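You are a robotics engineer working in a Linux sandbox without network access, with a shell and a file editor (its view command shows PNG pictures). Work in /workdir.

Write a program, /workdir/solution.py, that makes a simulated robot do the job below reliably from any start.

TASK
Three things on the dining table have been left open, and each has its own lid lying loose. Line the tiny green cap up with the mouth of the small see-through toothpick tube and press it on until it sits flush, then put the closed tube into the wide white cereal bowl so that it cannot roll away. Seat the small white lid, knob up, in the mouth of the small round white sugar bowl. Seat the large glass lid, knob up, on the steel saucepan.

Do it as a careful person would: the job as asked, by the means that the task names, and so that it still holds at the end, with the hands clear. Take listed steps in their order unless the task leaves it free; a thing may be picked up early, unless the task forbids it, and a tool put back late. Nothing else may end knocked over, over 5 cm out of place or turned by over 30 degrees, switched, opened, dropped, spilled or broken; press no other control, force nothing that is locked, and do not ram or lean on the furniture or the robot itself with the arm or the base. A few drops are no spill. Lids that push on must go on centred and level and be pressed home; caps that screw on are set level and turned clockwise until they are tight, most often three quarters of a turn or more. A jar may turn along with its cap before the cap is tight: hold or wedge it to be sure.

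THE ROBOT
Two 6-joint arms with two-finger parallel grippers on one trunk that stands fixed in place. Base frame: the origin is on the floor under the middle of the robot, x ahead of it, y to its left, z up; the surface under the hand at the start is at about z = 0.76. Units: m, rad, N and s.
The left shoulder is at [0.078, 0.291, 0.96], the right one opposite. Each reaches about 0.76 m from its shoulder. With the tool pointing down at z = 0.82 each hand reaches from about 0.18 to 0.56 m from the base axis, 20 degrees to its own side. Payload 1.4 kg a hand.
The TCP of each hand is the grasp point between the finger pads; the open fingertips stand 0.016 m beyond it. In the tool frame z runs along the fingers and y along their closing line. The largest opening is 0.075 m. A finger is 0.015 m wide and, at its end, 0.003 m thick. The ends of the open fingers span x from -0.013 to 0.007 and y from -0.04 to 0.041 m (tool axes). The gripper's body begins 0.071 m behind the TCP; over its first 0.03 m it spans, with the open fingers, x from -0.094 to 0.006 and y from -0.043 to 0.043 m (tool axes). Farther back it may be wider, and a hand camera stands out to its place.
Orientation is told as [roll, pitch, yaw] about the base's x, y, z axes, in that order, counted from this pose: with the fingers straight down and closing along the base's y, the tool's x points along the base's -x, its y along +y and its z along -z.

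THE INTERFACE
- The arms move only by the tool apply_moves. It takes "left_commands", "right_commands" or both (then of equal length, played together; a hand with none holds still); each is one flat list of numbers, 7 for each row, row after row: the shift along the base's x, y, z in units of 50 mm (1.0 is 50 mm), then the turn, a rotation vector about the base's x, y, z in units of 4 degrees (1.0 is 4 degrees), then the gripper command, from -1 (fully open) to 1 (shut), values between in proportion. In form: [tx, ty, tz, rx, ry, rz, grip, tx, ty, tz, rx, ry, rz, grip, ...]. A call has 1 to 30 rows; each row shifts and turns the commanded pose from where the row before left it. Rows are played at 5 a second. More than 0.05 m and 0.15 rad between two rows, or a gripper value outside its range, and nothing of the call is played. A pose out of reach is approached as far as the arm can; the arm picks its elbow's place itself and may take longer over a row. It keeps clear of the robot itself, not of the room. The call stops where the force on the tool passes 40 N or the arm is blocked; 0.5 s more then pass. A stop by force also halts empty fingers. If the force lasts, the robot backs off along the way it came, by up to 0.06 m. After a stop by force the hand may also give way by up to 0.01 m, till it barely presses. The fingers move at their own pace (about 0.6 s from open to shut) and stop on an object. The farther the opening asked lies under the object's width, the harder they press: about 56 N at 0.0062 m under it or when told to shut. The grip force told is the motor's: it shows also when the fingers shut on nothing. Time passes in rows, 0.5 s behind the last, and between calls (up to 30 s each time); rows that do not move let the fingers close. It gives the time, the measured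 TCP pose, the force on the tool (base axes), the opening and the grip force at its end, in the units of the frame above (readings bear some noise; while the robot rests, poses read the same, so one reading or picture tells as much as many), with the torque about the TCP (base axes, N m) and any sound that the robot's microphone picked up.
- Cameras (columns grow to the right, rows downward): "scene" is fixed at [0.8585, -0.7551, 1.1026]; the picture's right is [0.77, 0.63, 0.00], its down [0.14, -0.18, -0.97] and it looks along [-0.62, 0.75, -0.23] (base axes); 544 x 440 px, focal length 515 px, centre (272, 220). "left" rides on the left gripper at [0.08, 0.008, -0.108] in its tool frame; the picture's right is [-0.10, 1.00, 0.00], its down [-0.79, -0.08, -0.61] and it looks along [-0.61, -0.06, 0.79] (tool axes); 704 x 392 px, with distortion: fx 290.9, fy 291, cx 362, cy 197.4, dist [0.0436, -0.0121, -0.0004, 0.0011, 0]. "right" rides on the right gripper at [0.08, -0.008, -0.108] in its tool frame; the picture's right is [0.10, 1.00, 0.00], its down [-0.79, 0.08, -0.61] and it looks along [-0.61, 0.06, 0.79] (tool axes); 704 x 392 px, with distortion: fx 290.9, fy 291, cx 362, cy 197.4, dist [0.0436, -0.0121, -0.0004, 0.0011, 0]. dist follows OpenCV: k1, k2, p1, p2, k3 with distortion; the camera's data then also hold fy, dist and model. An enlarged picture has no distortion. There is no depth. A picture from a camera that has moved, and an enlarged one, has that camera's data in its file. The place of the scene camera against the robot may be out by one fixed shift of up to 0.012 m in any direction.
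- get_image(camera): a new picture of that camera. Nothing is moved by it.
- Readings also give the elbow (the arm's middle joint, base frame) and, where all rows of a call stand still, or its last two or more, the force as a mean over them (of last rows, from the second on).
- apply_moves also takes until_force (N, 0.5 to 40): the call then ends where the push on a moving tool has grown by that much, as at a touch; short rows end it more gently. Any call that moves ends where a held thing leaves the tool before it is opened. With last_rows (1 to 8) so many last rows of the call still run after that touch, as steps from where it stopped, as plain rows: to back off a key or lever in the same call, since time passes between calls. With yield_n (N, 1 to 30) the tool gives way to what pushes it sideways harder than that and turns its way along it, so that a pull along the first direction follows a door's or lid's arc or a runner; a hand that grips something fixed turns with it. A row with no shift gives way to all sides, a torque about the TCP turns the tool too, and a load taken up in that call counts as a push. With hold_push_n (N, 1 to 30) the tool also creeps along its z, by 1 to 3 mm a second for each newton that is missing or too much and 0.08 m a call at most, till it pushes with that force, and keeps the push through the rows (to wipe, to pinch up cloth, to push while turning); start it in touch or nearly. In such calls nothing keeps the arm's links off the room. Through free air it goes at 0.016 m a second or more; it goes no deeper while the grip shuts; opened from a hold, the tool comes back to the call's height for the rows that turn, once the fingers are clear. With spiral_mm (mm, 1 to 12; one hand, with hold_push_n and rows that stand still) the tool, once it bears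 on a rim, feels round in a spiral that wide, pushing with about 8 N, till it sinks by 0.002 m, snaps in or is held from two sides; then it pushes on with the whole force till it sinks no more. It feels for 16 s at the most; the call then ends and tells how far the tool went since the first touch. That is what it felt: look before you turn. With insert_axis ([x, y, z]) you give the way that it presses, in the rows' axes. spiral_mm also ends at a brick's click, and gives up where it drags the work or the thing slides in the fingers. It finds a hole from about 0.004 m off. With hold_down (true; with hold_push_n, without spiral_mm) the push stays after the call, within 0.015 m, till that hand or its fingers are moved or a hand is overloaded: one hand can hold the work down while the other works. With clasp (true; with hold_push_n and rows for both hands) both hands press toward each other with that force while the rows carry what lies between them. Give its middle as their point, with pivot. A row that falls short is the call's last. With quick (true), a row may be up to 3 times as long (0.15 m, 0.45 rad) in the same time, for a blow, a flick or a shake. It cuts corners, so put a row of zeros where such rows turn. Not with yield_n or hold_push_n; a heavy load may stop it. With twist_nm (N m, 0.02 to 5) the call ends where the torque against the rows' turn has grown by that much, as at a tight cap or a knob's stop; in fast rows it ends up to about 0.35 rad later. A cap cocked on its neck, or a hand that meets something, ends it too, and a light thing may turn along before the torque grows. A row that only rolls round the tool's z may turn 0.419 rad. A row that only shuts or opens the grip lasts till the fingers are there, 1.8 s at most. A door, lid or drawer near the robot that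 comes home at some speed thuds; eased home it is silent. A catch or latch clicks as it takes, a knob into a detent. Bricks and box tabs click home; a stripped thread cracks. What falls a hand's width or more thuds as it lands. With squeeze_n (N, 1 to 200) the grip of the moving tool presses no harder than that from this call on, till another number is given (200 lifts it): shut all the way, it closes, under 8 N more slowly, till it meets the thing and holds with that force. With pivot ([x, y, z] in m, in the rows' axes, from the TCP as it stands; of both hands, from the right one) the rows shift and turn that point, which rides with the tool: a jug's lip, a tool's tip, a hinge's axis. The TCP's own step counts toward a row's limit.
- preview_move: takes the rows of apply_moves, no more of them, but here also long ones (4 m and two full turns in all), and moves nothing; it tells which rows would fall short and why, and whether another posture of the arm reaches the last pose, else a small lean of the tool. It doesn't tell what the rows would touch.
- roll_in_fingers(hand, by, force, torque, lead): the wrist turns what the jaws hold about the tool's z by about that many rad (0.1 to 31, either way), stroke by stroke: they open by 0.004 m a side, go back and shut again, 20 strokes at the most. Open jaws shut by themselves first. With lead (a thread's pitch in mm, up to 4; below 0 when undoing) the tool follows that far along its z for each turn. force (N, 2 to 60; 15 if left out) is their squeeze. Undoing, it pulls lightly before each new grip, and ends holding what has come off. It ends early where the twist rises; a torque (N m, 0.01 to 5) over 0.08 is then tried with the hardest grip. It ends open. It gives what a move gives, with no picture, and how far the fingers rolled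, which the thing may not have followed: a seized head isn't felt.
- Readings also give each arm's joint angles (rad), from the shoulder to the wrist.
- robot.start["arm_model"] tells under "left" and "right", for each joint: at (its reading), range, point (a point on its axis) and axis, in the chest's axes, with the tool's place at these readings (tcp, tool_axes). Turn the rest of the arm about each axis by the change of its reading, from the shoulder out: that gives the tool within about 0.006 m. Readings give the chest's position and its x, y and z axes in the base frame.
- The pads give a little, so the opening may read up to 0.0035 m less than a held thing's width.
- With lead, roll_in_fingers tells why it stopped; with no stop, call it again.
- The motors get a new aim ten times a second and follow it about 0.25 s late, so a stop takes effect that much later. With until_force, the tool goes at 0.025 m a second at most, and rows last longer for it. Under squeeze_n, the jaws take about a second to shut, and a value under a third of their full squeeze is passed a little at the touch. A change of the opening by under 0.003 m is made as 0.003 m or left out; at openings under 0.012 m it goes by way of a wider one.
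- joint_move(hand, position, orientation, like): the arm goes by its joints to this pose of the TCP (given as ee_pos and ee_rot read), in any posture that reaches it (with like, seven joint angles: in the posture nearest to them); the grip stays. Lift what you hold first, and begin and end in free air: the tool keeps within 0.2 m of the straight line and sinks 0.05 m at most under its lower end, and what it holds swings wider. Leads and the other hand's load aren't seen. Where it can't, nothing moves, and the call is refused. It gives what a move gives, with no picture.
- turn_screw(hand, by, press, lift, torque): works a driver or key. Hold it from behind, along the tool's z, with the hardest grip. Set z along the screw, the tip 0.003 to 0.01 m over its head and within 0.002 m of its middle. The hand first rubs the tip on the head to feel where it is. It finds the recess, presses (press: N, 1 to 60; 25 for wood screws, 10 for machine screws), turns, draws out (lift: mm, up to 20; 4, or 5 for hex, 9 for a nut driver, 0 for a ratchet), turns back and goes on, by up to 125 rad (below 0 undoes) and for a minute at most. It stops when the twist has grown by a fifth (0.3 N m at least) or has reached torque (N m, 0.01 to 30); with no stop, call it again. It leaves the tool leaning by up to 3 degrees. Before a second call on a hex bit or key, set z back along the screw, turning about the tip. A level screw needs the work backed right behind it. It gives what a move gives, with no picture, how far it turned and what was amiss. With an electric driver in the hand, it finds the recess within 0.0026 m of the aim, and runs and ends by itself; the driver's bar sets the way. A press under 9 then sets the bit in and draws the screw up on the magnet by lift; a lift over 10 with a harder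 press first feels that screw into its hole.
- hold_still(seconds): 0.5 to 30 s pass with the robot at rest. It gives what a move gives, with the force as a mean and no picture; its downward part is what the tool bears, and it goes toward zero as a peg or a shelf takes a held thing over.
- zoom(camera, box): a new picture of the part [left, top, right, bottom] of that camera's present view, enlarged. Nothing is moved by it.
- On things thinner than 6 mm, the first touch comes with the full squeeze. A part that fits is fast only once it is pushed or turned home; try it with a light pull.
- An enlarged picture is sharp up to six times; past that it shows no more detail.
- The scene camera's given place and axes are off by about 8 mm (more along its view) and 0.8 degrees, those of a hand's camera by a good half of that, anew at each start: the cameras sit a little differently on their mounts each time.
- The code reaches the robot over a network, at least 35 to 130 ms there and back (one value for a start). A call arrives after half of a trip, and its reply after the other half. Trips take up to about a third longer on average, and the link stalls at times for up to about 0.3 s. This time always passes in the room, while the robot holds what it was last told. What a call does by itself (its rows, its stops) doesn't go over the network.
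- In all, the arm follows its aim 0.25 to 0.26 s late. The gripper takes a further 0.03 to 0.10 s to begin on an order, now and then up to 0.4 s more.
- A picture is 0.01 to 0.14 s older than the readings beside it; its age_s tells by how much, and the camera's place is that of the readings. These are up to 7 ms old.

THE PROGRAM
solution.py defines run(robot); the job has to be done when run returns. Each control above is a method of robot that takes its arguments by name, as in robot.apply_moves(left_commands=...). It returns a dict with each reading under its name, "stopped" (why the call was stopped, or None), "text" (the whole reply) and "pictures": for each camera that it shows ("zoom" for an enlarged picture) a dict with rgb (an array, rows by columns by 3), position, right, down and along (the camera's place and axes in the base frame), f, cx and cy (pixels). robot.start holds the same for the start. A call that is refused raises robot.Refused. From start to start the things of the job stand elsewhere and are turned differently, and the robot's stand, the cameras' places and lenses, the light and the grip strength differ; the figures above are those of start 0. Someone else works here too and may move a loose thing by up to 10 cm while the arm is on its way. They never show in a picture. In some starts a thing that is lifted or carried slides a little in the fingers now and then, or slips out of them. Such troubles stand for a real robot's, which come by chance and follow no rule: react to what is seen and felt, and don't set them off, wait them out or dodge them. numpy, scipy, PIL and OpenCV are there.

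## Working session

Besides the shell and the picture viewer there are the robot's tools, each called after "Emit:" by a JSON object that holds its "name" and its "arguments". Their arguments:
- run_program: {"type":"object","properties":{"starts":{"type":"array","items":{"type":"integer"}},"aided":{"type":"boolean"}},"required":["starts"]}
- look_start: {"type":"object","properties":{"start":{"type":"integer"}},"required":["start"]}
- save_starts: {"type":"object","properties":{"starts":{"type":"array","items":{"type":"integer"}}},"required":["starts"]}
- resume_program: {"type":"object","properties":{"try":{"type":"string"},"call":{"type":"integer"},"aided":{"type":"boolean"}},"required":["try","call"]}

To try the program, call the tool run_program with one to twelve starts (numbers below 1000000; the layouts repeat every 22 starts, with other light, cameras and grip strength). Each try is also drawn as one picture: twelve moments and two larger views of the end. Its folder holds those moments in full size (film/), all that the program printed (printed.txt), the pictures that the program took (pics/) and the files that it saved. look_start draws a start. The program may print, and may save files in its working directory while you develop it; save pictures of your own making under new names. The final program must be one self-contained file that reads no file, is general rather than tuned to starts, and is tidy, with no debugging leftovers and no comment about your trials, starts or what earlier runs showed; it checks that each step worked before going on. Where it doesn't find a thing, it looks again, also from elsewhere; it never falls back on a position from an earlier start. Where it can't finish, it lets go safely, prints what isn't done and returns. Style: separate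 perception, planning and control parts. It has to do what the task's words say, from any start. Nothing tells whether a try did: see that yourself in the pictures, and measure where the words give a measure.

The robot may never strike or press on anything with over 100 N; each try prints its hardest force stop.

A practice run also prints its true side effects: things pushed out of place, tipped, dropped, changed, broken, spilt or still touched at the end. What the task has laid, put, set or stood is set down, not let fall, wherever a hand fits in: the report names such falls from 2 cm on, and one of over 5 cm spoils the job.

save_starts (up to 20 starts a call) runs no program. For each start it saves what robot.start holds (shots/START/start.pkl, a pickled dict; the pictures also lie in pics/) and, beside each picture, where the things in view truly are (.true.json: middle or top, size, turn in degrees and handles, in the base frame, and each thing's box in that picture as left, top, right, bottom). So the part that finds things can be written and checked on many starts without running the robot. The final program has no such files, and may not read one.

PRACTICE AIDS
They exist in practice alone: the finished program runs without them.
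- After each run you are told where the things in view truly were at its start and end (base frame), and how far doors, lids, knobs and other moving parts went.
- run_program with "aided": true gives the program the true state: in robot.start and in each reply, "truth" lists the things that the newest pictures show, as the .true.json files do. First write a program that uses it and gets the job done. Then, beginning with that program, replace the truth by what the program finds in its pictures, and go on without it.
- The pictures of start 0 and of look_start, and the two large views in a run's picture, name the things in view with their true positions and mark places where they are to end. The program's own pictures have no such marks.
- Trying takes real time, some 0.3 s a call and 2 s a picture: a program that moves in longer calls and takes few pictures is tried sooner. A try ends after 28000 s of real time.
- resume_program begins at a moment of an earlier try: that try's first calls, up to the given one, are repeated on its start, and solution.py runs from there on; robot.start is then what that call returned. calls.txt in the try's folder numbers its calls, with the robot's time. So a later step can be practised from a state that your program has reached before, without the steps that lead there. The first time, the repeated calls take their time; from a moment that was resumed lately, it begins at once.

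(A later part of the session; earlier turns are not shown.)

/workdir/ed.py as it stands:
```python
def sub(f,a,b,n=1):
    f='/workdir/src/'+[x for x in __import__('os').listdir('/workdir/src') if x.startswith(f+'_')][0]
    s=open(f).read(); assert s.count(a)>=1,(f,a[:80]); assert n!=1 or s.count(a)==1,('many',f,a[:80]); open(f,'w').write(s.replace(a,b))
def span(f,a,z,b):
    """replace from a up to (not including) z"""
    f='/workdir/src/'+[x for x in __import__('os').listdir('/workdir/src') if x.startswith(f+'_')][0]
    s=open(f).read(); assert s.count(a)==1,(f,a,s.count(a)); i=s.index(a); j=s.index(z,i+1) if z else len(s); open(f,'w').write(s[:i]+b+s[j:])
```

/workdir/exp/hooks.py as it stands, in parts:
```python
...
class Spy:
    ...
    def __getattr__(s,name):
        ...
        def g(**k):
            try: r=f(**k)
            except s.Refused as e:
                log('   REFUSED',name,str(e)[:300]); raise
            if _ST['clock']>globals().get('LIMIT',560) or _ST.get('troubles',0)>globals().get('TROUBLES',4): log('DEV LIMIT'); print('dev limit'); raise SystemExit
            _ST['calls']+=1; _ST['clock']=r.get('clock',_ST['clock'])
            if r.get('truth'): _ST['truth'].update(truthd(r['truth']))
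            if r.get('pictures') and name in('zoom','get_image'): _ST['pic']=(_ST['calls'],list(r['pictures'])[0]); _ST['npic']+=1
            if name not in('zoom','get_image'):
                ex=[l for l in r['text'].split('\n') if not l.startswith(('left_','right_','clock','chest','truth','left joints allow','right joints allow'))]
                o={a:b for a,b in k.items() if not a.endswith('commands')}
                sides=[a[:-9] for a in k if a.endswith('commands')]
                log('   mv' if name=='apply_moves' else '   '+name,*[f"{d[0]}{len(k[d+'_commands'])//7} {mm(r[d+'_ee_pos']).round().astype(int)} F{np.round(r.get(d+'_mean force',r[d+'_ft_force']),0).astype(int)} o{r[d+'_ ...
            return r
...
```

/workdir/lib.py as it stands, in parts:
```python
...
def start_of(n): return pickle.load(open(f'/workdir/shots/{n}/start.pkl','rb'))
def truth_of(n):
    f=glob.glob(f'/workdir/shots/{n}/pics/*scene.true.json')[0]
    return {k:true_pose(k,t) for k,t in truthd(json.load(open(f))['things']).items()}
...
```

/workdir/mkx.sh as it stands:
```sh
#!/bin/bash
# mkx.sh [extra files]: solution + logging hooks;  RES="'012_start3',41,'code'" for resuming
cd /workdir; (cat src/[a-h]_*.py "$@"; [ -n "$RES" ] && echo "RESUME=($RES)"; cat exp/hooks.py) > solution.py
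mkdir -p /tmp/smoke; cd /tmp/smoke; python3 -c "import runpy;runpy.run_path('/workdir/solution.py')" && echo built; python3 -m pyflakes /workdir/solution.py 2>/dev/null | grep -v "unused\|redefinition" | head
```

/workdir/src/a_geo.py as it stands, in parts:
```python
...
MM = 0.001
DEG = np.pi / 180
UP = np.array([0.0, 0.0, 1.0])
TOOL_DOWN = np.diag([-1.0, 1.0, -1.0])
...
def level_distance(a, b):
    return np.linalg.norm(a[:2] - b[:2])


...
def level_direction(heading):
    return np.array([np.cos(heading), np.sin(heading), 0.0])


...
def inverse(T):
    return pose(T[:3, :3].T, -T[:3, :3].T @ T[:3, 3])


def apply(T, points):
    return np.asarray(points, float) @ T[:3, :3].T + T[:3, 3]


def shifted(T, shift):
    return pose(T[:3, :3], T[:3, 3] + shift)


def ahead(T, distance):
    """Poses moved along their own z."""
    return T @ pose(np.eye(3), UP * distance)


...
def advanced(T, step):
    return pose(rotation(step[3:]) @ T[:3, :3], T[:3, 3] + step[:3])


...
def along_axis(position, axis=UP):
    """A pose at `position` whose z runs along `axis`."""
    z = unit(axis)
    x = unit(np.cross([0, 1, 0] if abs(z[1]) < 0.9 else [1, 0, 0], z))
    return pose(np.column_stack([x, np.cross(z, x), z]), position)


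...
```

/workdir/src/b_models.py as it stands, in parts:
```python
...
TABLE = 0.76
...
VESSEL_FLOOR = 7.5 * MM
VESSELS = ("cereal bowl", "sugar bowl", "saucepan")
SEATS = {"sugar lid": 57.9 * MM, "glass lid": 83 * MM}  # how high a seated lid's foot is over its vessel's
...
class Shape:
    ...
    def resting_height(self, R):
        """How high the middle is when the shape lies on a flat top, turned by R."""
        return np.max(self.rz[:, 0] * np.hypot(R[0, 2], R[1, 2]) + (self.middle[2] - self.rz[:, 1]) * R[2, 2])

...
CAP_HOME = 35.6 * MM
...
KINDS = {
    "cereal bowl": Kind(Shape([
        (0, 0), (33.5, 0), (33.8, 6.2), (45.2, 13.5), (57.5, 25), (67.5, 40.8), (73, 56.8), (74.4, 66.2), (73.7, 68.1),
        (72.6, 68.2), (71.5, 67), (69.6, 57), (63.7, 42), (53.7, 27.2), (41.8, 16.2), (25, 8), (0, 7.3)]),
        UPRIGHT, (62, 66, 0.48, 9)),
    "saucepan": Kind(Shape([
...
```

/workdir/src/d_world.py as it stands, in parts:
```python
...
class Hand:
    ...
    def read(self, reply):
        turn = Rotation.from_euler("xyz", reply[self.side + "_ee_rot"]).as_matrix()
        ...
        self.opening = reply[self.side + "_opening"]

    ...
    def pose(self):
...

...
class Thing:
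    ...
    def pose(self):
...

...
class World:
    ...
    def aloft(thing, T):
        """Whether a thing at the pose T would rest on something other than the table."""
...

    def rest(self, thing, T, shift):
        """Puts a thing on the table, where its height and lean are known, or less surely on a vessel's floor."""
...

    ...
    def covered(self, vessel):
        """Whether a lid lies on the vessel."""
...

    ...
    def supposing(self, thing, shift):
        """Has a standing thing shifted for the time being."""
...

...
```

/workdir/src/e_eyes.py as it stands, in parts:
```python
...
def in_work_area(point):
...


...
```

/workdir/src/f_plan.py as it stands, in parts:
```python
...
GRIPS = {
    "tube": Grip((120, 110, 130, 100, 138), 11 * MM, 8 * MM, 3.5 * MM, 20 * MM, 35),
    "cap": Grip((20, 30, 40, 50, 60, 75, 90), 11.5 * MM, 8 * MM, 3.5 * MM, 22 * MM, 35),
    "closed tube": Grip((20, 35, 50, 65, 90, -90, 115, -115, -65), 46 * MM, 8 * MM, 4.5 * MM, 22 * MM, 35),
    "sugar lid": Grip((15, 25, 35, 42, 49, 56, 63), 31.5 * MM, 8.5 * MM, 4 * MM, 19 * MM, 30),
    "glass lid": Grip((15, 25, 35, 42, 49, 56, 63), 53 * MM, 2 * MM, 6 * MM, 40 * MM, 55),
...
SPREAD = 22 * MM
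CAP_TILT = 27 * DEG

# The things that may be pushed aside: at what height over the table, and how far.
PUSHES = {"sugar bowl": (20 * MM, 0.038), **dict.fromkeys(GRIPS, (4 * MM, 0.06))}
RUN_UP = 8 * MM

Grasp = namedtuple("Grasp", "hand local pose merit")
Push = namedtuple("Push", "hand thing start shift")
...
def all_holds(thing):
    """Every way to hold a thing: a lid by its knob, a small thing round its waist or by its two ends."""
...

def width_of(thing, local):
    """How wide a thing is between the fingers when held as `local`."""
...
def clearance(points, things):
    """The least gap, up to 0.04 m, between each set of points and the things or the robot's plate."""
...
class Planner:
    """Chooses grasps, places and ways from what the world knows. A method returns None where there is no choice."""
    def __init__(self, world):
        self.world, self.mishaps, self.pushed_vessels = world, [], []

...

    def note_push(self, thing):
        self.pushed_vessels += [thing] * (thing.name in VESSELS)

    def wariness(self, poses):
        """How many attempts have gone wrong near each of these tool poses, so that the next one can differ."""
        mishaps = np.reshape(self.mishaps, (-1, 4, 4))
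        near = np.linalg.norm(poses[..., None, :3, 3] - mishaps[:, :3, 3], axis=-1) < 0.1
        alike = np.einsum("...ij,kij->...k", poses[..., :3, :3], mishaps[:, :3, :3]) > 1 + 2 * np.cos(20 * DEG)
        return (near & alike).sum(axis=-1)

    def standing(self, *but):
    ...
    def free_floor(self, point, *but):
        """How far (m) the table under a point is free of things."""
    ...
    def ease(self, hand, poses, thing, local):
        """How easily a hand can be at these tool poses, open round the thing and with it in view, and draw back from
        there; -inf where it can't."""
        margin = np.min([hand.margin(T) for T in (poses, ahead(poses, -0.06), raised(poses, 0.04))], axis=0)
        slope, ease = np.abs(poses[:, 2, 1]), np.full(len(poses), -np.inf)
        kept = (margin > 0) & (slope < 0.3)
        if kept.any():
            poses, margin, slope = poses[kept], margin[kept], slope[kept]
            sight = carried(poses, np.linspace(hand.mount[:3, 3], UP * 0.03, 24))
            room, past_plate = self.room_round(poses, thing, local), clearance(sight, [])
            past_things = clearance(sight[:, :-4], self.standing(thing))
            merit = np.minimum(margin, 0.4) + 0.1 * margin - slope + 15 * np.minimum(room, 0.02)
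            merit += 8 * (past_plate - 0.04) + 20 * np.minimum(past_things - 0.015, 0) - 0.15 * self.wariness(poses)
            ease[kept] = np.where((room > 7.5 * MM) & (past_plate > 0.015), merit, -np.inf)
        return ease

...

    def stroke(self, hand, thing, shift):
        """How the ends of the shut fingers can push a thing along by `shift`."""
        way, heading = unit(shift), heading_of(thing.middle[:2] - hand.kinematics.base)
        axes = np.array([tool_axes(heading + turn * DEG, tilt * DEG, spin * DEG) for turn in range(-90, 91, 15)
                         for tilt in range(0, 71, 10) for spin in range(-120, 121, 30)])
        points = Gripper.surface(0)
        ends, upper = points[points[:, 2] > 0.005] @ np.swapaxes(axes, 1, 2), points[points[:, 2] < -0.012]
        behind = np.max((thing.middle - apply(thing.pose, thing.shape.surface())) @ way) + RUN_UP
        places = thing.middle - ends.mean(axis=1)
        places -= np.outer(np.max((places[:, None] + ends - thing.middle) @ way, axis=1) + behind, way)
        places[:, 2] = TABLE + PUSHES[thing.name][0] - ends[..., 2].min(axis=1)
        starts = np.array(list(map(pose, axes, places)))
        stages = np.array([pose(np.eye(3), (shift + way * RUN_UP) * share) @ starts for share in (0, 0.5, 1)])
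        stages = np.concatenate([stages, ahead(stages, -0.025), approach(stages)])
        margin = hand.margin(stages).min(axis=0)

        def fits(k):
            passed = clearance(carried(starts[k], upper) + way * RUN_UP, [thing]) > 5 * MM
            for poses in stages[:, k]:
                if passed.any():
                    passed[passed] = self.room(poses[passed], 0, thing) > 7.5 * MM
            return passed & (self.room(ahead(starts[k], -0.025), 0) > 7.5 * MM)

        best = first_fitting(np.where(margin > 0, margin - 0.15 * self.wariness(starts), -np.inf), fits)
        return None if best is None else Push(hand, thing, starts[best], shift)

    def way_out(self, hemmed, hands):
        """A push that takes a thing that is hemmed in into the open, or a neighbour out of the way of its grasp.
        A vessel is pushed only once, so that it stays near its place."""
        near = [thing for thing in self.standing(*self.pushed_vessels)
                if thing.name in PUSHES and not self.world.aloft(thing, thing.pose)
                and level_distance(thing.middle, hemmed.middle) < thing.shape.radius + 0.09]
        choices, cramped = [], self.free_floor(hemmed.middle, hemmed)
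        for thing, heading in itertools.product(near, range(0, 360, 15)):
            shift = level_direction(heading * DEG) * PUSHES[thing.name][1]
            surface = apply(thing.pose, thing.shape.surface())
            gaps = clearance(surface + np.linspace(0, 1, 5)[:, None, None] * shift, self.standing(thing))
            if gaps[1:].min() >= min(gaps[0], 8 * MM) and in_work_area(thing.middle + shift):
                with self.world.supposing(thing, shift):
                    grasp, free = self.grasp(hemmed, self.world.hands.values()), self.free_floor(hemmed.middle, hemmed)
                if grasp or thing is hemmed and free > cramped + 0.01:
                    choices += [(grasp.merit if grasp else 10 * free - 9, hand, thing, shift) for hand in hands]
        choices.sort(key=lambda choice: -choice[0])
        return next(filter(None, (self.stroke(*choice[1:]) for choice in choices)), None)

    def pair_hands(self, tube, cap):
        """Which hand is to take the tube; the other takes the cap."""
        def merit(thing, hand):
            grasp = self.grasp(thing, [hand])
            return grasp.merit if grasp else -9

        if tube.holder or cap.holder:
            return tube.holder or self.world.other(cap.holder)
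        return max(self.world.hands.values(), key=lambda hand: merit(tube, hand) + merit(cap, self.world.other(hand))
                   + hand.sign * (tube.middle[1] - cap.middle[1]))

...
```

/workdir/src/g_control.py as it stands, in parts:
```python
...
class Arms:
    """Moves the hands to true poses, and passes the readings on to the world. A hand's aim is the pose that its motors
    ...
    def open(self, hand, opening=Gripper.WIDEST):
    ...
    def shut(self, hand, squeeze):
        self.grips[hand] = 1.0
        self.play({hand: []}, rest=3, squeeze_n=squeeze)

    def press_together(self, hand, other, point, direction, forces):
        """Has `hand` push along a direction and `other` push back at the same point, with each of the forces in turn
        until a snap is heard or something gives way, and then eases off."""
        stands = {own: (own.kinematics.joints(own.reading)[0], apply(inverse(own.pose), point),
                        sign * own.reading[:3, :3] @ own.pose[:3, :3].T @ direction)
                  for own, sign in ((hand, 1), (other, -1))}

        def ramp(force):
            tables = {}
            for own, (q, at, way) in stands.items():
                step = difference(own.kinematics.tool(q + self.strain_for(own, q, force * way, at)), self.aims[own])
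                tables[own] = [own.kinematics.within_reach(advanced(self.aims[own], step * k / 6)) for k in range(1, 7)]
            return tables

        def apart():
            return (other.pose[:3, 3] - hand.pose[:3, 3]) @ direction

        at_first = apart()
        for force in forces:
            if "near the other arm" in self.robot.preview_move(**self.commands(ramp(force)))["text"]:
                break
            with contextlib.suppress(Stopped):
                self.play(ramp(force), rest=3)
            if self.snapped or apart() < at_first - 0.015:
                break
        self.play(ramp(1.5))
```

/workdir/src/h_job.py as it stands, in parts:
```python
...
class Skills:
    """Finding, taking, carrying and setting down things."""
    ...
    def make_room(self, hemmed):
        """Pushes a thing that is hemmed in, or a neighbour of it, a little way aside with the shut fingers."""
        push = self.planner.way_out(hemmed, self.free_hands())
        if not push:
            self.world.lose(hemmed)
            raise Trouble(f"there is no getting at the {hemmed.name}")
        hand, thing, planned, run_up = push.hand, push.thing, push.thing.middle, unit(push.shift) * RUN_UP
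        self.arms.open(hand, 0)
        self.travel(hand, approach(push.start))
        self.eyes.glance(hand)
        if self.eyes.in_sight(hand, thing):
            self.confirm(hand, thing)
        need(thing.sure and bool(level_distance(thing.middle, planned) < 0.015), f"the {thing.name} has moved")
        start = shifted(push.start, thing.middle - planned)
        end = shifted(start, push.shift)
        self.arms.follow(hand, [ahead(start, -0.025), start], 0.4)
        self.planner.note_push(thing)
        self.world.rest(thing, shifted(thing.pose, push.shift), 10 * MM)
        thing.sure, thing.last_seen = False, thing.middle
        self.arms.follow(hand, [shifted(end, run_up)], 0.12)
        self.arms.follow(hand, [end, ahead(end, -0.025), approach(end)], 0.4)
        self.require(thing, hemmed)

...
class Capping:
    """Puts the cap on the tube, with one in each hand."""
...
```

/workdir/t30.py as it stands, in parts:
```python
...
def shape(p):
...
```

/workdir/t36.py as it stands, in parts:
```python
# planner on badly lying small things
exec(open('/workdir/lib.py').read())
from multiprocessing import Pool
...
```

```bash
cd /workdir && ./lg 025_start129 ">>|TROUBLE|==|sugar bowl" 150 | head -60 | grep -v locate; ./lg 025_start129 . 170 | grep -A22 "way_out"
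```

```text
[34 0.0] >> stow_tube closed tube cereal bowl
[34 0.0] >> fetch_both
[34 0.0] >> look_at tube 0.2600 tube cap
[34 0.0] == viewpoint right [0.566 -0.055 0.771] -> T[504 -28 891]z[0.34 -0.02 -0.94] 
[36 88.4] #2 track r sugar bowl OK f291 q[0.78] c0.96 in [-0.1 -0.2 -0.6] 0.0 at [496 -91 793]
[37 88.4] >> put_down left
[37 88.4] == resting_place cap None -> T[468 3 782]z[0.39 -0.3 -0.87] 
[40 101.7] #8 track l sugar bowl OK f291 q[0.6 0.59] c0.56 in [0.4 0.4 0.2] 0.1 at [496 -91 793] 1.4s
[48 115.5] == lower left T[468 3 782]z[0.39 -0.3 -0.87] -> True 
[48 115.5] >> let_go left 0.0434 0.0030 0.0698
[50 118.8] >> make_room tube
[50 118.8] == way_out tube [left,right] -> [left,sugar bowl,T[529 -39 795]z[0.42 -0.64 -0.64],[-0.027 -0.027 0 ]] 1.7s
[53 127.1] #12 track l sugar bowl OK f291 q[0.7] c0.92 in [0.4 0.5 0.1] 0.1 at [496 -90 793]
[54 127.1] #14 track l sugar bowl OK f708 q[0.72] c0.93 in [0 -0.1 0.1] 0.0 at [496 -90 793]
[57 136.6] >> look_at sugar bowl 0.2600 sugar bowl tube
[57 136.6] == viewpoint left [0.469 -0.117 0.793] -> T[445 -51 901]z[0 -0.5 -0.87] 
[60 143.1] #16 track l sugar bowl OK f291 q[0.74 0.3 ] c1.00 in [10.2 7.8 2.6] 0.2 at [481 -113 793]
[60 143.1] >> pick tube [left,right] [T[-2 0 -17]z[0 0 1],T[-6 0 -16]z[0.17 0 0.98],T[-10 0 -15]z[0.34 0 0.94],T[-14 0 -13]z[0.5 0 0.87]]
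[60 143.1] !! TROUBLE in pick no way to grip the tube
[60 143.1] >> stow_tube closed tube cereal bowl
[60 143.1] >> fetch_both
[60 143.1] >> look_at tube 0.2600 tube cap
[60 143.1] == viewpoint left [0.565 -0.055 0.771] -> T[501 -9 873]z[0.32 -0.38 -0.87] 
[62 148.7] #20 track l sugar bowl OK f291 q[0.68 0.68] c1.00 in [0.7 0.1 -0.2] 0.0 at [481 -112 793] 1.2s
[68 148.7] >> pick cap [left] 
[70 170.4] #32 track l sugar bowl OK f291 q[0.68 0.68] c0.81 in [-0.1 -2 -0.6] 0.2 at [481 -112 793] 2.7s
[71 170.4] >> close_in left cap T[2 0 19]z[-0.34 0 -0.94] T[471 -3 778]z[0.27 -0.21 -0.94]
[81 186.5] >> put_down left
[81 186.5] == resting_place cap None -> T[469 2 782]z[0.28 -0.2 -0.94] 
[83 191.2] #41 track l sugar bowl OK f291 q[0.61 0.6 ] c0.58 in [0.5 -0.3 -0.7] 0.0 at [481 -112 793] 1.4s
[91 207.2] == lower left T[469 2 782]z[0.28 -0.2 -0.94] -> True 
[91 207.2] >> let_go left 0.0434 0.0030 0.0698
[93 210.1] >> make_room tube
[93 210.1] == way_out tube [left,right] -> [left,tube,T[555 -71 780]z[0.41 -0.49 -0.77],[0 0.06 0 ]] 1.0s
[96 218.0] #44 track l sugar bowl OK f291 q[0.76] c1.00 in [0.3 0.2 -0.1] 0.1 at [481 -112 793]
[100 228.6] >> look_at tube 0.2600 tube tube
[100 228.6] == viewpoint left [0.568 0.005 0.771] -> T[516 44 881]z[0.24 -0.24 -0.94] 
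[103 235.4] #48 track l sugar bowl OK f291 q[0.67 0.66] c0.94 in [0.2 -1.2 -0.7] 0.1 at [481 -112 793] 2.3s
[105 235.4] >> pick tube [right] 
[108 252.7] #55 track r sugar bowl OK f291 q[0.81 0.81] c0.37 in [1.2 -0.8 -1.3] 0.1 at [482 -112 793]
[109 252.7] >> close_in right tube T[8 0 4]z[-0.87 0 0.5 ] T[545 10 778]z[0.5 -0.01 -0.87]
[121 268.6] >> look_at cap 0.2600 tube cap
[121 268.6] == viewpoint left [0.473 -0.002 0.768] -> T[440 11 891]z[0.07 -0.16 -0.98] 
[124 277.8] #63 track l sugar bowl OK f291 q[0.79 0.79] c0.82 in [-0.4 0.8 -0.8] 0.3 at [483 -110 794]
[125 277.8] >> pick cap [left] 
[127 284.6] #69 track l sugar bowl OK f291 q[0.72] c0.82 in [0.2 -0.9 -0.3] 0.1 at [483 -110 793]
[50 118.8] == way_out tube [left,right] -> [left,sugar bowl,T[529 -39 795]z[0.42 -0.64 -0.64],[-0.027 -0.027 0 ]] 1.7s
[51 123.1] mv l3 [456 12 823] F[3 -2 -1] o0.0 
[52 127.1] mv l17 [515 -9 856] F[0 0 2] o0.0 off [2.6 -1.1 0.3] 0.3
[53 127.1] #10 track l cereal bowl OK f291 q[0.77] c0.84 in [3 2.6 -0.3] 0.3 at [672 -65 794]
[53 127.1] #11 track l saucepan OK f291 q[0.62 0.61] c0.30 in [-0.5 0.2 -1.8] 0.1 at [673 173 805] 1.7s
[53 127.1] #12 track l sugar bowl OK f291 q[0.7] c0.92 in [0.4 0.5 0.1] 0.1 at [496 -90 793]
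[53 127.1] #13 track l sugar lid OK f291 q[0.73] c0.40 in [0.2 0.1 0.6] 0.0 at [511 -264 778]
[54 127.1] #14 track l sugar bowl OK f708 q[0.72] c0.93 in [0 -0.1 0.1] 0.0 at [496 -90 793]
[55 131.5] mv l7 [535 -36 800] F[-7 4 2] o0.0 off [0.5 1.6 0.9] 0.4
[56 134.4] mv l12 [505 -68 795] F[7 -3 -3] o0.0 off [2.4 3.4 -3.9] 0.7
[57 136.6] mv l8 [488 -34 857] F[6 -4 -2] o0.0 off [1.3 -0.3 0.7] 0.4
[57 136.6] >> locate sugar bowl tube
[57 136.6] >> look_at sugar bowl 0.2600 sugar bowl tube
[57 136.6] == viewpoint left [0.469 -0.117 0.793] -> T[445 -51 901]z[0 -0.5 -0.87] 
[58 139.1] mv l3 [488 -34 857] F[-1 0 0] o74.7 
[59 143.1] mv l17 [451 -52 911] F[0 0 0] o74.7 off [1.4 -0.9 8 ] 0.9
[60 143.1] #15 track l cereal bowl OK f291 q[0.77] c0.52 in [-2.6 0.6 0.7] 0.0 at [672 -65 794]
[60 143.1] #16 track l sugar bowl OK f291 q[0.74 0.3 ] c1.00 in [10.2 7.8 2.6] 0.2 at [481 -113 793]
[60 143.1] #17 track l sugar lid OK f291 q[0.74] c0.96 in [-1.1 0.6 0.3] 0.2 at [510 -265 778]
[60 143.1] >> pick tube [left,right] [T[-2 0 -17]z[0 0 1],T[-6 0 -16]z[0.17 0 0.98],T[-10 0 -15]z[0.34 0 0.94],T[-14 0 -13]z[0.5 0 0.87]]
[60 143.1] >> locate tube
[60 143.1] !! TROUBLE in pick no way to grip the tube
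[60 143.1] >> stow_tube closed tube cereal bowl
--
[93 210.1] == way_out tube [left,right] -> [left,tube,T[555 -71 780]z[0.41 -0.49 -0.77],[0 0.06 0 ]] 1.0s
[94 213.7] mv l3 [458 13 826] F[2 -2 -1] o0.0 
[95 218.0] mv l18 [542 -45 846] F[-5 3 1] o0.0 off [2.3 0.5 -0.9] 0.2
[96 218.0] #43 track l cereal bowl OK f291 q[0.81 0.81] c1.00 in [2.1 0.4 -0.2] 0.1 at [671 -66 794]
[96 218.0] #44 track l sugar bowl OK f291 q[0.76] c1.00 in [0.3 0.2 -0.1] 0.1 at [481 -112 793]
[97 218.0] #45 track l tube OK f1257 q[0.71 0.49] c1.00 in [2.3 -1 7.3] 0.5 at [568 -55 771] ax [1 -0.01 0 ] 1.5s
[98 222.3] mv l8 [572 -74 783] F[-9 7 1] o0.0 off [4.4 -1 0.6] 0.7
[99 226.3] mv l17 [568 -6 781] F[7 -4 -1] o0.0 off [0.9 -1.1 -1.7] 0.5
[100 228.6] mv l9 [545 11 844] F[6 -4 -1] o0.0 off [-0.7 -0.3 -2.2] 0.2
[100 228.6] >> locate tube tube
[100 228.6] >> look_at tube 0.2600 tube tube
[100 228.6] == viewpoint left [0.568 0.005 0.771] -> T[516 44 881]z[0.24 -0.24 -0.94] 
[101 231.4] mv l3 [545 11 844] F[-1 0 0] o74.5 
[102 235.4] mv l17 [523 47 886] F[7 -3 2] o74.5 off [2.4 2 2.5] 0.7
[103 235.4] #46 track l cereal bowl OK f291 q[0.85] c0.72 in [-0.3 -0.4 -0.2] 0.1 at [671 -66 794]
[103 235.4] #47 track l saucepan OK f291 q[0.71 0.71] c0.45 in [1.6 -0.2 0.4] 0.4 at [676 173 806]
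[103 235.4] #48 track l sugar bowl OK f291 q[0.67 0.66] c0.94 in [0.2 -1.2 -0.7] 0.1 at [481 -112 793] 2.3s
[103 235.4] #49 track l sugar lid OK f291 q[0.63 0.63] c0.47 in [0 -0.4 0.4] 0.1 at [510 -265 778]
[104 235.4] #50 propose l tube OK f888 q[0.39] c0.98 at [466 22 785] 2.6s
[105 235.4] #51 propose l tube OK f1056 q[0.68] c1.00 at [565 9 771] 2.5s
[105 235.4] #52 _accept l tube OK f1056 q[0.68] c1.00 at [565 10 771] ax [1 -0.02 0 ]
[105 235.4] >> pick tube [right] 
[105 235.4] >> locate tube
```

View /workdir/runs/025_start129/film.png

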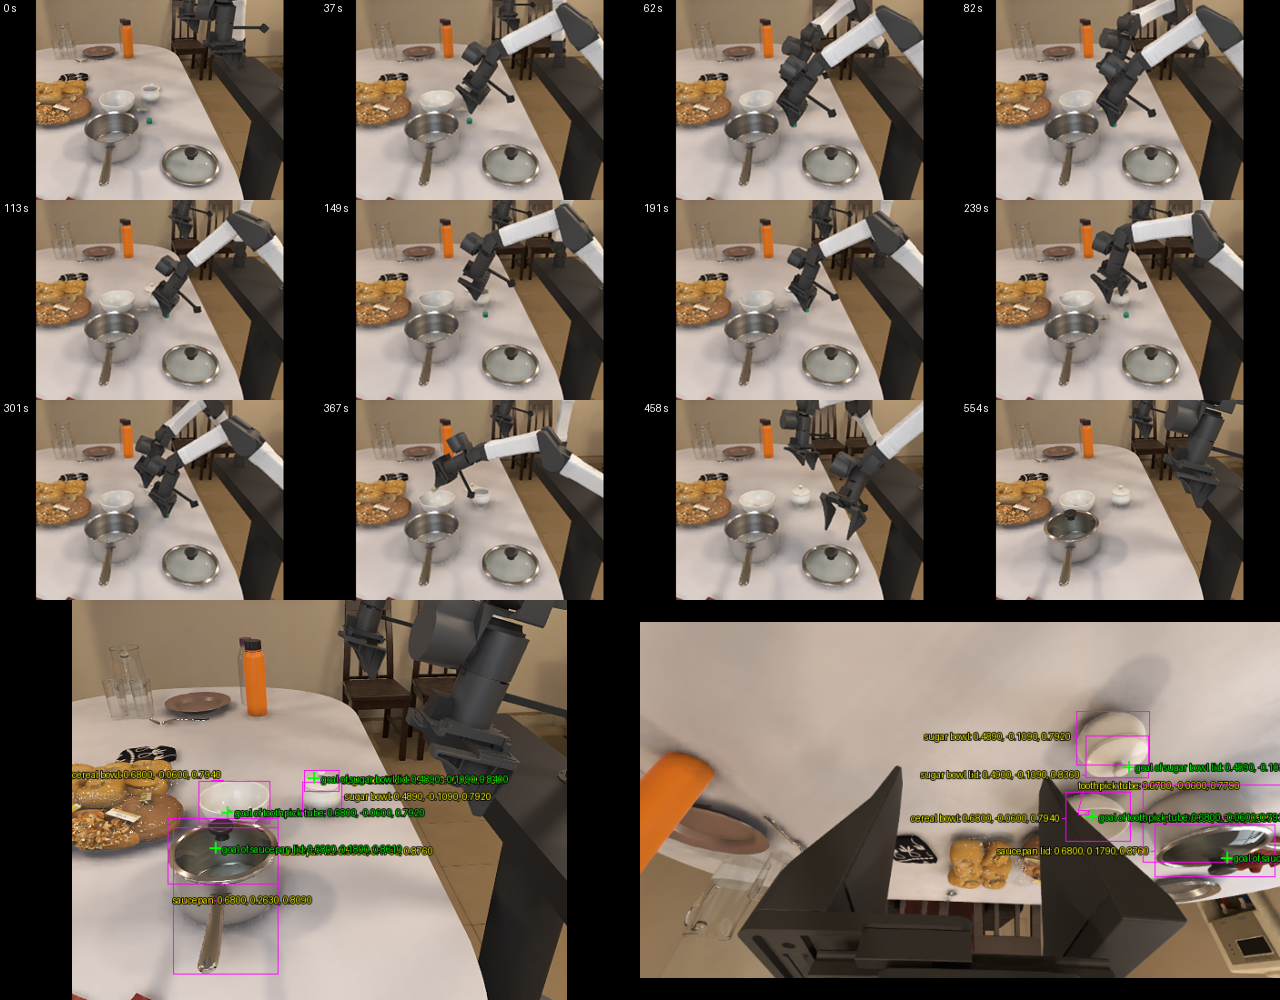

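```bash
cd /workdir && cat > solution.py <<'EOF'
def run(robot):
    robot.hold_still(seconds=1.0)
EOF
```

```text
(no output)
```

Emit:
{"name": "resume_program", "arguments": {"try": "024_start129", "call": 34}}

```text
start 129: the program ran to its end; ended at 87 s after 1 calls; force stops 0; side effects: pick tube/cap is still touched; picture: runs/026_start129/film.png
truly, at the start (base frame, m): sugar bowl lid middle [0.52, -0.26, 0.778], turned 90.0 degrees; sugar bowl middle [0.535, -0.146, 0.792], turned 12.0 degrees; toothpick tube middle [0.575, -0.051, 0.77], turned 90.0 degrees; cereal bowl middle [0.68, -0.06, 0.794], turned 90.0 degrees; saucepan lid middle [0.434, 0.293, 0.789], turned -79.0 degrees; saucepan middle [0.68, 0.263, 0.809], turned 90.0 degrees; lid middle [0.55, 0.04, 0.769], turned 90.0 degrees
truly, at the end (base frame, m): sugar bowl lid middle [0.52, -0.26, 0.778], turned 90.0 degrees; sugar bowl middle [0.502, -0.087, 0.792], turned 12.0 degrees; toothpick tube middle [0.575, -0.051, 0.77], turned 90.0 degrees; cereal bowl middle [0.68, -0.06, 0.794], turned 90.0 degrees; saucepan lid middle [0.434, 0.293, 0.789], turned -79.0 degrees; saucepan middle [0.68, 0.263, 0.809], turned 90.0 degrees; lid middle [0.538, 0.124, 0.812], turned 98.0 degrees; bag of snacks middle [0.954, -0.054, 0.792]
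```

```bash
cd /workdir && cat > /tmp/e7.py <<'EOF'
exec(open('/workdir/ed.py').read())
span('f','# The things that may be pushed aside','Grasp = namedtuple','''RUN_UP = 8 * MM

''')
sub('f','CAP_TILT = 27 * DEG\n\nRUN_UP','CAP_TILT = 27 * DEG\nRUN_UP')
sub('f','self.mishaps, self.pushed_vessels = world, [], []','self.mishaps = world, []')
span('f','    def note_push(','    def wariness(','')
sub('f','TABLE + PUSHES[thing.name][0] - ends','TABLE + 4 * MM - ends')
span('f','    def way_out(','    def pair_hands(','''    def way_out(self, hemmed, hands):
        """A push that takes a thing that is hemmed in into the open, or another loose part out of the way of its
        grasp. The vessels stay where they are."""
        near = [thing for thing in self.standing() if thing.name in GRIPS and not self.world.aloft(thing, thing.pose)
                and level_distance(thing.middle, hemmed.middle) < thing.shape.radius + 0.09]
        choices, cramped = [], self.free_floor(hemmed.middle, hemmed)
        for thing, heading in itertools.product(near, range(0, 360, 15)):
            shift, surface = 0.06 * level_direction(heading * DEG), apply(thing.pose, thing.shape.surface())
            gaps = clearance(surface + np.linspace(0, 1, 7)[:, None, None] * shift, self.standing(thing))
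            if gaps[1:].min() >= min(gaps[0], 8 * MM) and in_work_area(thing.middle + shift):
                with self.world.supposing(thing, shift):
                    grasp, free = self.grasp(hemmed, self.world.hands.values()), self.free_floor(hemmed.middle, hemmed)
                if grasp or thing is hemmed and free > cramped + 0.01:
                    choices += [(grasp.merit if grasp else 10 * free - 9, hand, thing, shift) for hand in hands]
        choices.sort(key=lambda choice: -choice[0])
        return next(filter(None, (self.stroke(*choice[1:]) for choice in choices)), None)

''')
sub('h','''        self.planner.note_push(thing)
''','')
sub('h','"""Pushes a thing that is hemmed in, or a neighbour of it, a little way aside with the shut fingers."""','"""Pushes a thing that is hemmed in, or a loose part next to it, a little way aside with the shut fingers."""')
EOF
python3 /tmp/e7.py; grep -n '.\{121,\}' src/[a-h]_*.py; export OMP_NUM_THREADS=1 OPENBLAS_NUM_THREADS=1; python3 t43.py "range(19,22*150,22)" "sugar bowl" 2>&1 | cut -c1-170 | tail -40
```

```text
239 L19 sugar bowl [ 494. -112.] tube:NO(any False) push tube left [-30.  52.] z[ 0.4 -0.5 -0.8] 4s
459 L19 sugar bowl [496. -95.] tube:NO(any False) NOPUSH 4s
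547 L19 sugar bowl [519. -95.] tube:NO(any False) NOPUSH 4s
591 L19 sugar bowl [501. -88.] tube:NO(any False) NOPUSH 3s
679 L19 sugar bowl [ 490. -110.] tube:NO(any False) push tube left [-30.  52.] z[ 0.4 -0.5 -0.8] 4s
1229 L19 sugar bowl [496. -64.] tube:NO(any False) NOPUSH 3s
1251 L19 sugar bowl [495. -73.] tube:NO(any False) NOPUSH 4s
1405 L19 sugar bowl [ 490. -104.] tube:NO(any False) push tube left [-30.  52.] z[ 0.4 -0.5 -0.8] 4s
1427 L19 sugar bowl [503. -88.] tube:NO(any False) NOPUSH 3s
1493 L19 sugar bowl [500. -61.] tube:NO(any False) NOPUSH 3s
1581 L19 sugar bowl [ 507. -102.] tube:NO(any False) NOPUSH 4s
1713 L19 sugar bowl [501. -78.] tube:NO(any False) NOPUSH 3s
1801 L19 sugar bowl [502. -92.] tube:NO(any False) NOPUSH 4s
1823 L19 sugar bowl [502. -77.] tube:NO(any False) NOPUSH 3s
1867 L19 sugar bowl [515. -91.] tube:NO(any False) NOPUSH 4s
2021 L19 sugar bowl [491. -72.] tube:NO(any False) NOPUSH 4s
2285 L19 sugar bowl [ 505. -102.] tube:NO(any False) NOPUSH 4s
2373 L19 sugar bowl [ 496. -102.] tube:NO(any False) NOPUSH 4s
2835 L19 sugar bowl [492. -89.] tube:NO(any False) NOPUSH 4s
2857 L19 sugar bowl [512. -87.] tube:NO(any False) NOPUSH 3s
2923 L19 sugar bowl [ 500. -105.] tube:NO(any False) NOPUSH 4s
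3033 L19 sugar bowl [ 491. -101.] tube:NO(any False) push tube left [-30.  52.] z[ 0.4 -0.5 -0.8] 4s
```

```bash
cd /workdir && cat > t44.py <<'EOF'
exec(open('/workdir/lib.py').read())
import re as _re
src=open('/workdir/src/f_plan.py').read()
for room,run,h,up in ((7.5,8,4,5),(3,8,4,2),(3,5,9,0),(0,5,9,0)):
  s=src.replace('> 7.5 * MM',f'> {room} * MM').replace('RUN_UP = 8',f'RUN_UP = {run}').replace('TABLE + 4 * MM - ends',f'TABLE + {h} * MM - ends').replace('[thing]) > 5 * MM',f'[thing]) > {up} * MM')
  exec(s); out=''
  for xy in ((496,-95),(519,-95),(502,-87),(496,-64),(507,-102),(512,-87),(491,-72)):
    W=World(start_of(19)); P=Planner(W); T=W.things; hs=list(W.hands.values())
    for k,Q in truth_of(19).items(): W.rest(T[k],Q,0.002)
    W.rest(T['sugar bowl'],along_axis([xy[0]/1e3,xy[1]/1e3,TABLE]),.002); W.rest(T['cap'],along_axis([.47,0.03,TABLE]),.002)
    g=P.grasp(T['tube'],hs,holds=all_holds(T['tube'])); p=P.way_out(T['tube'],hs)
    out+=f" | g{int(bool(g))} "+(f"{p.thing.name}{np.round(p.shift[:2]*1000).astype(int)}" if p else '-')
  print(room,run,h,up,out)
EOF
export OMP_NUM_THREADS=1 OPENBLAS_NUM_THREADS=1; python3 t44.py
```

```text
7.5 8 4 5  | g0 - | g0 - | g0 - | g0 - | g0 - | g0 - | g0 tube[ 0 60]
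3 8 4 2  | g1 tube[-30  52] | g0 tube[-16  58] | g0 tube[-16  58] | g0 tube[ 0 60] | g0 tube[-30  52] | g0 tube[-16  58] | g1 tube[ 0 60]
3 5 9 0  | g1 tube[-30  52] | g0 tube[-42  42] | g0 tube[-16  58] | g0 tube[30 52] | g0 tube[-42  42] | g0 tube[-16  58] | g1 tube[ 0 60]
0 5 9 0  | g1 tube[-30  52] | g0 tube[-42  42] | g1 tube[-16  58] | g1 tube[30 52] | g1 tube[-42  42] | g0 tube[-16  58] | g1 tube[ 0 60]
```

```bash
cd /workdir && cat > /tmp/e8.py <<'EOF'
exec(open('/workdir/ed.py').read())
sub('f','''    def stroke(self, hand, thing, shift):
        """How the ends of the shut fingers can push a thing along by `shift`."""''','''    def stroke(self, hand, thing, shift, room):
        """How the ends of the shut fingers can push a thing along by `shift`, with this much room to spare."""''')
sub('f','[thing]) > 5 * MM','[thing]) > room - MM')
sub('f','self.room(poses[passed], 0, thing) > 7.5 * MM','self.room(poses[passed], 0, thing) > room')
sub('f','self.room(ahead(starts[k], -0.025), 0) > 7.5 * MM','self.room(ahead(starts[k], -0.025), 0) > room')
sub('f','''        return next(filter(None, (self.stroke(*choice[1:]) for choice in choices)), None)
''','''        strokes = (self.stroke(*choice[1:], room) for room in np.array([7, 5, 3]) * MM for choice in choices)
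        return next(filter(None, strokes), None)
''')
EOF
python3 /tmp/e8.py; export OMP_NUM_THREADS=1 OPENBLAS_NUM_THREADS=1; python3 t43.py "[459,547,591,1229,1251,1427,1493,1581,1713,1801,1823,1867,2021,2285,2857]" "sugar bowl" 2>&1 | cut -c1-170 | tail -40;  python3 t36.py 40 1 | grep -E "NOPUSH|NOBED" | cut -c1-170; RES="'024_start129',34,'pass'" ./mkx.sh
```

```text
459 L19 sugar bowl [496. -95.] tube:NO(any False) push tube left [-30.  52.] z[ 0.4 -0.5 -0.8] 4s
547 L19 sugar bowl [519. -95.] tube:NO(any False) NOPUSH 6s
591 L19 sugar bowl [501. -88.] tube:NO(any False) NOPUSH 3s
1229 L19 sugar bowl [496. -64.] tube:NO(any False) push tube right [ -0. -60.] z[ 0.2  0.3 -0.9] 4s
1251 L19 sugar bowl [495. -73.] tube:NO(any False) push tube right [ -0. -60.] z[ 0.2  0.5 -0.9] 4s
1427 L19 sugar bowl [503. -88.] tube:NO(any False) NOPUSH 3s
1493 L19 sugar bowl [500. -61.] tube:NO(any False) NOPUSH 3s
1581 L19 sugar bowl [ 507. -102.] tube:NO(any False) push tube left [-30.  52.] z[ 0.4 -0.5 -0.8] 4s
1713 L19 sugar bowl [501. -78.] tube:NO(any False) NOPUSH 3s
1801 L19 sugar bowl [502. -92.] tube:NO(any False) push tube left [-30.  52.] z[ 0.5 -0.4 -0.8] 4s
1823 L19 sugar bowl [502. -77.] tube:NO(any False) NOPUSH 3s
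1867 L19 sugar bowl [515. -91.] tube:NO(any False) NOPUSH 5s
2021 L19 sugar bowl [491. -72.] tube:NO(any False) push tube right [ -0. -60.] z[ 0.   0.5 -0.9] 3s
2285 L19 sugar bowl [ 505. -102.] tube:NO(any False) push tube left [-30.  52.] z[ 0.4 -0.5 -0.8] 4s
2857 L19 sugar bowl [512. -87.] tube:NO(any False) NOPUSH 3s
2 cap@cereal bowl ax[-0.4 -0.9  0. ] at[529.  72.] free-14 NOGRASP NOPUSH 10s
11 cap@cereal bowl ax[0.9 0.3 0. ] at[668.  39.] free-13 NOGRASP NOPUSH 6s
0 cap@cereal bowl ax[0.4 0.9 0. ] at[483.  29.] free-13 NOGRASP NOPUSH 14s
4 cap@cereal bowl ax[0.3 0.9 0. ] at[574.  10.] free-15 NOGRASP NOPUSH 8s
13 cap@cereal bowl ax[-0.5 -0.9  0. ] at[483. -71.] free-13 NOGRASP NOPUSH 12s
built
```

Emit:
{"name": "resume_program", "arguments": {"try": "024_start129", "call": 34}}

```text
start 129: the program ran to its end; ended at 476 s after 214 calls; force stops 0; side effects: none; picture: runs/027_start129/film.png
truly, at the start (base frame, m): sugar bowl lid middle [0.52, -0.26, 0.778], turned 90.0 degrees; sugar bowl middle [0.535, -0.146, 0.792], turned 12.0 degrees; toothpick tube middle [0.575, -0.051, 0.77], turned 90.0 degrees; cereal bowl middle [0.68, -0.06, 0.794], turned 90.0 degrees; saucepan lid middle [0.434, 0.293, 0.789], turned -79.0 degrees; saucepan middle [0.68, 0.263, 0.809], turned 90.0 degrees; lid middle [0.55, 0.04, 0.769], turned 90.0 degrees
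truly, at the end (base frame, m): sugar bowl lid middle [0.504, -0.087, 0.836], turned 105.0 degrees; sugar bowl middle [0.503, -0.087, 0.792], turned 12.0 degrees; toothpick tube middle [0.677, -0.059, 0.779], turned -122.0 degrees; cereal bowl middle [0.68, -0.06, 0.794], turned 90.0 degrees; saucepan lid middle [0.679, 0.179, 0.876], turned -131.0 degrees; saucepan middle [0.68, 0.263, 0.809], turned 90.0 degrees
All done.
```

```bash
cd /workdir && cat > fuzz.py <<'EOF'
# job logic against a toy world with many random troubles: looks for crashes
exec(open('/workdir/lib.py').read())
from multiprocessing import Pool
import traceback, io
class Toy:
    class Refused(Exception): pass
    def __init__(s,i):
        s.rng=np.random.default_rng(i); s.start=start_of(i%22); s.true=truth_of(i%22); s.held={}; s.rate=s.rng.choice([.3,1,2]); s.calls=0; s.slips=0
        s.T={k:pose(Rotation.from_euler('xyz',s.start[k+'_ee_rot']).as_matrix()@TOOL_DOWN,s.start[k+'_ee_pos']) for k in('left','right')}; s.o={k:.075 for k in s.T}
    def p(s,x): return s.rng.random()<x*s.rate
    def reply(s,stopped=None,text=''):
        r=dict(stopped=stopped,text=text); s.calls+=1
        for k,T in s.T.items(): r.update({k+'_ee_pos':T[:3,3].tolist(),k+'_ee_rot':Rotation.from_matrix(T[:3,:3]@TOOL_DOWN.T).as_euler('xyz').tolist(),k+'_opening':s.o[k]})
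        return r
    def joint_move(s,**k): return s.reply()
    def hold_still(s,**k): return s.reply()
    def preview_move(s,**k): return dict(text='near the other arm' if s.p(.05) else '')
    def fall(s,n,wild):
        sh=KINDS[n].shape; T=s.true[n]; c=apply(T,sh.middle)+wild*np.r_[s.rng.normal(0,.02,2),0]; floor=TABLE
        R=T[:3,:3] if abs(T[2,2])>.9 else along_axis(np.zeros(3),T[:3,2]*[1,1,0])[:3,:3]
        if wild: R=KINDS[n].rests[s.rng.integers(len(KINDS[n].rests))]
        for v in VESSELS:
            if level_distance(c,s.true[v][:3,3])<.7*KINDS[v].shape.radius:
                floor+=VESSEL_FLOOR if n not in SEATS else SEATS[n]
                if n in SEATS and not wild and not s.p(.15): c=s.true[v][:3,3].copy()
                elif n in SEATS: c=c+[.008,0,0]
        c[2]=floor+sh.resting_height(R); s.true[n]=pose(R,c-R@sh.middle)
    def apply_moves(s,**k):
        text=''
        for side in s.T:
            rows=np.reshape(k.get(side+'_commands',[]),(-1,7))
            for r in rows: s.T[side]=advanced(s.T[side],r[:6]*Arms.ROW_UNITS)
            if not len(rows): continue
            want=(1-rows[-1,6])/2*.075
            if side in s.held:
                n,local=s.held[side]; s.true[n]=s.T[side]@local
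                if want>s.o[side]+.004: del s.held[side]; s.fall(n,0); s.o[side]=want
                elif s.p(.012): del s.held[side]; s.fall(n,1); s.o[side]=0; s.slips+=1
            else:
                s.o[side]=want
                if 'squeeze_n' in k and not s.p(.08):
                    d,n=min((np.linalg.norm(apply(T,UP*GRIPS[n].station)-s.T[side][:3,3]),n) for n,T in s.true.items() if n in GRIPS)
                    if n=='closed tube' and any(x[0]==n for x in s.held.values()): s.o[side]=.02
                    elif d<.04: s.held[side]=n,inverse(s.T[side])@s.true[n]; s.o[side]=width_of(s.world.things[n],s.held[side][1])
        if 'left_commands' in k and 'right_commands' in k and len(s.held)==2 and 'cap' in s.true and not s.p(.4):
            side=next(x for x in s.held if s.held[x][0]=='cap'); s.true['closed tube']=ahead(s.true.pop('cap'),-CAP_HOME); del s.true['tube']
            s.held={side:('closed tube',inverse(s.T[side])@s.true['closed tube'])}; s.o['left' if side=='right' else 'right']=.02; text='heard: snap'
        if s.p(.006):
            n=s.rng.choice(list(s.true))
            if n not in [x[0] for x in s.held.values()] and s.true[n][2,3]<TABLE+.002:
                Q=shifted(s.true[n],level_direction(s.rng.uniform(0,7))*s.rng.uniform(.05,.1))
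                if all(level_distance(Q[:3,3],T[:3,3])>KINDS[m].shape.radius+KINDS[n].shape.radius+.015 for m,T in s.true.items() if m!=n): s.true[n]=Q
        return s.reply('force' if s.p(.006) else None,text)
class ToyEyes:
    def __init__(s,robot,world): s.r,s.world,s.wide=robot,world,{}; robot.world=world
    def see(s,t,near):
        T=s.r.true.get(t.name)
        if T is None: return t.holder is not None and not s.r.p(.05)
        if s.r.p(.05) or near and (not t.known or not t.holder and np.linalg.norm(apply(T,t.shape.middle)-t.middle)>.02): return False
        if not t.holder: s.world.rest(t,T,.002)
        t.sure,t.strayed,t.last_seen=True,False,t.middle; return True
    def glance(s,hand,*wanted):
        for t in s.world.things.values():
            if t.holder: continue
            if not t.small and t.known and not s.see(t,1) and t.sure and not s.world.covered(t): t.sure,t.strayed=False,np.linalg.norm(t.middle-hand.pose[:3,3])<.35
            if not t.sure and (not t.small or t in wanted) and not s.r.p(.2): s.see(t,0)
    def inspect(s,hand,*things): [t.middle for t in things]; return [s.see(t,1) for t in things]
    def in_sight(s,hand,t): t.middle; return not s.r.p(.2)
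    def cap_gap(s,hand,c): c.middle; return .003 if s.r.p(.2) else None if s.r.p(.2) else 0.0005
Eyes=ToyEyes
_lower=Skills.lower
Skills.lower=lambda s,*a: (_lower(s,*a),not s.arms.robot.p(.08))[1]
_rim=Capping.rim
def rim(s):
    r=_rim(s); return r+(s.arms.robot.rng.normal(0,4,3) if s.arms.robot.p(.15) else 0)
Capping.rim=rim
def one(i):
    r=Toy(i); t=time.process_time(); buf=io.StringIO()
    try:
        with contextlib.redirect_stdout(buf): run(r)
        L=buf.getvalue().strip().split('\n'); out=f'{len(L)-1} troubles; {L[-1]}'+(f' HELD {[x[0] for x in r.held.values()]}' if r.held else '')
    except Exception: out='CRASH '+' | '.join(x.strip() for x in traceback.format_exc().split('\n')[-12:] if 'File' in x or 'Error' in x).replace('/workdir/src/','')
    open('/tmp/fuzz.txt','a').write(f'{i} rate{r.rate} calls{r.calls} slips{r.slips} {time.process_time()-t:.0f}s {out}\n'); open(f'/tmp/fz/{i}.txt','w').write(buf.getvalue())
os.makedirs('/tmp/fz',exist_ok=True); open('/tmp/fuzz.txt','w')
with Pool(2) as Pl: Pl.map(one,eval(sys.argv[1]),1)
EOF
export OMP_NUM_THREADS=1 OPENBLAS_NUM_THREADS=1; timeout 560 python3 fuzz.py "range(24)" 2>&1 | tail -5; cut -c1-330 /tmp/fuzz.txt
```

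```text
1 rate1.0 calls510 slips6 104s 28 troubles; Not done: the sugar lid isn't in its place at the sugar bowl
2 rate2.0 calls468 slips8 35s 19 troubles; Not done: the cap isn't pressed on; the closed tube isn't in its place at the cereal bowl
0 rate2.0 calls218 slips3 201s 26 troubles; Not done: the sugar lid isn't in its place at the sugar bowl
3 rate2.0 calls607 slips8 96s 35 troubles; Not done: the cap isn't pressed on; the closed tube isn't in its place at the cereal bowl; the sugar lid isn't in its place at the sugar bowl
4 rate2.0 calls566 slips6 35s 27 troubles; Not done: the cap isn't pressed on; the closed tube isn't in its place at the cereal bowl
6 rate1.0 calls516 slips3 37s 21 troubles; Not done: the cap isn't pressed on; the closed tube isn't in its place at the cereal bowl
7 rate2.0 calls579 slips7 139s 36 troubles; Not done: the cap isn't pressed on; the closed tube isn't in its place at the cereal bowl; the sugar lid isn't in its place at the sugar bowl
8 rate2.0 calls570 slips7 36s 23 troubles; Not done: the cap isn't pressed on; the closed tube isn't in its place at the cereal bowl
5 rate2.0 calls308 slips5 218s 34 troubles; Not done: the cap isn't pressed on; the closed tube isn't in its place at the cereal bowl; the sugar lid isn't in its place at the sugar bowl
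9 rate1.0 calls388 slips1 20s 16 troubles; Not done: the cap isn't pressed on; the closed tube isn't in its place at the cereal bowl
10 rate2.0 calls476 slips8 26s 20 troubles; Not done: the cap isn't pressed on; the closed tube isn't in its place at the cereal bowl; the glass lid isn't in its place at the saucepan
11 rate0.3 calls448 slips0 22s 17 troubles; Not done: the cap isn't pressed on; the closed tube isn't in its place at the cereal bowl
12 rate1.0 calls246 slips3 23s 16 troubles; Not done: the cap isn't pressed on; the closed tube isn't in its place at the cereal bowl
13 rate2.0 calls392 slips4 32s 18 troubles; Not done: the cap isn't pressed on; the closed tube isn't in its place at the cereal bowl
14 rate0.3 calls422 slips0 22s 16 troubles; Not done: the cap isn't pressed on; the closed tube isn't in its place at the cereal bowl
```

```bash
cd /workdir && for i in 11 12 14 1 0 5; do echo "-- $i"; sort /tmp/fz/$i.txt | uniq -c | sort -rn | head -4 | cut -c1-120; done; pkill -f fuzz.py
```

```text
-- 11
     16 Trouble: the cap won't catch on the neck
      1 Trouble: nothing bears the sugar lid
      1 Not done: the cap isn't pressed on; the closed tube isn't in its place at the cereal bowl
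-- 12
      9 Trouble: there is no getting at the cap
      3 Trouble: the cap slipped out of the fingers
      2 Trouble: the cap won't catch on the neck
      2 Trouble: no way to grip the cap
-- 14
     16 Trouble: the cap won't catch on the neck
      1 Not done: the cap isn't pressed on; the closed tube isn't in its place at the cereal bowl
-- 1
      7 Trouble: no way to grip the sugar lid
      6 Trouble: there is no getting at the sugar lid
      4 Trouble: the cap won't catch on the neck
      3 Trouble: the cap slipped out of the fingers
-- 0
     13 Trouble: there is no getting at the sugar lid
      2 Trouble: the grip on the cap missed
      2 Trouble: no way to grip the closed tube
      2 Trouble: force
-- 5
     11 Trouble: there is no getting at the sugar lid
      8 Trouble: there is no getting at the cap
      4 Trouble: force
      3 Trouble: the sugar lid slipped out of the fingers
```

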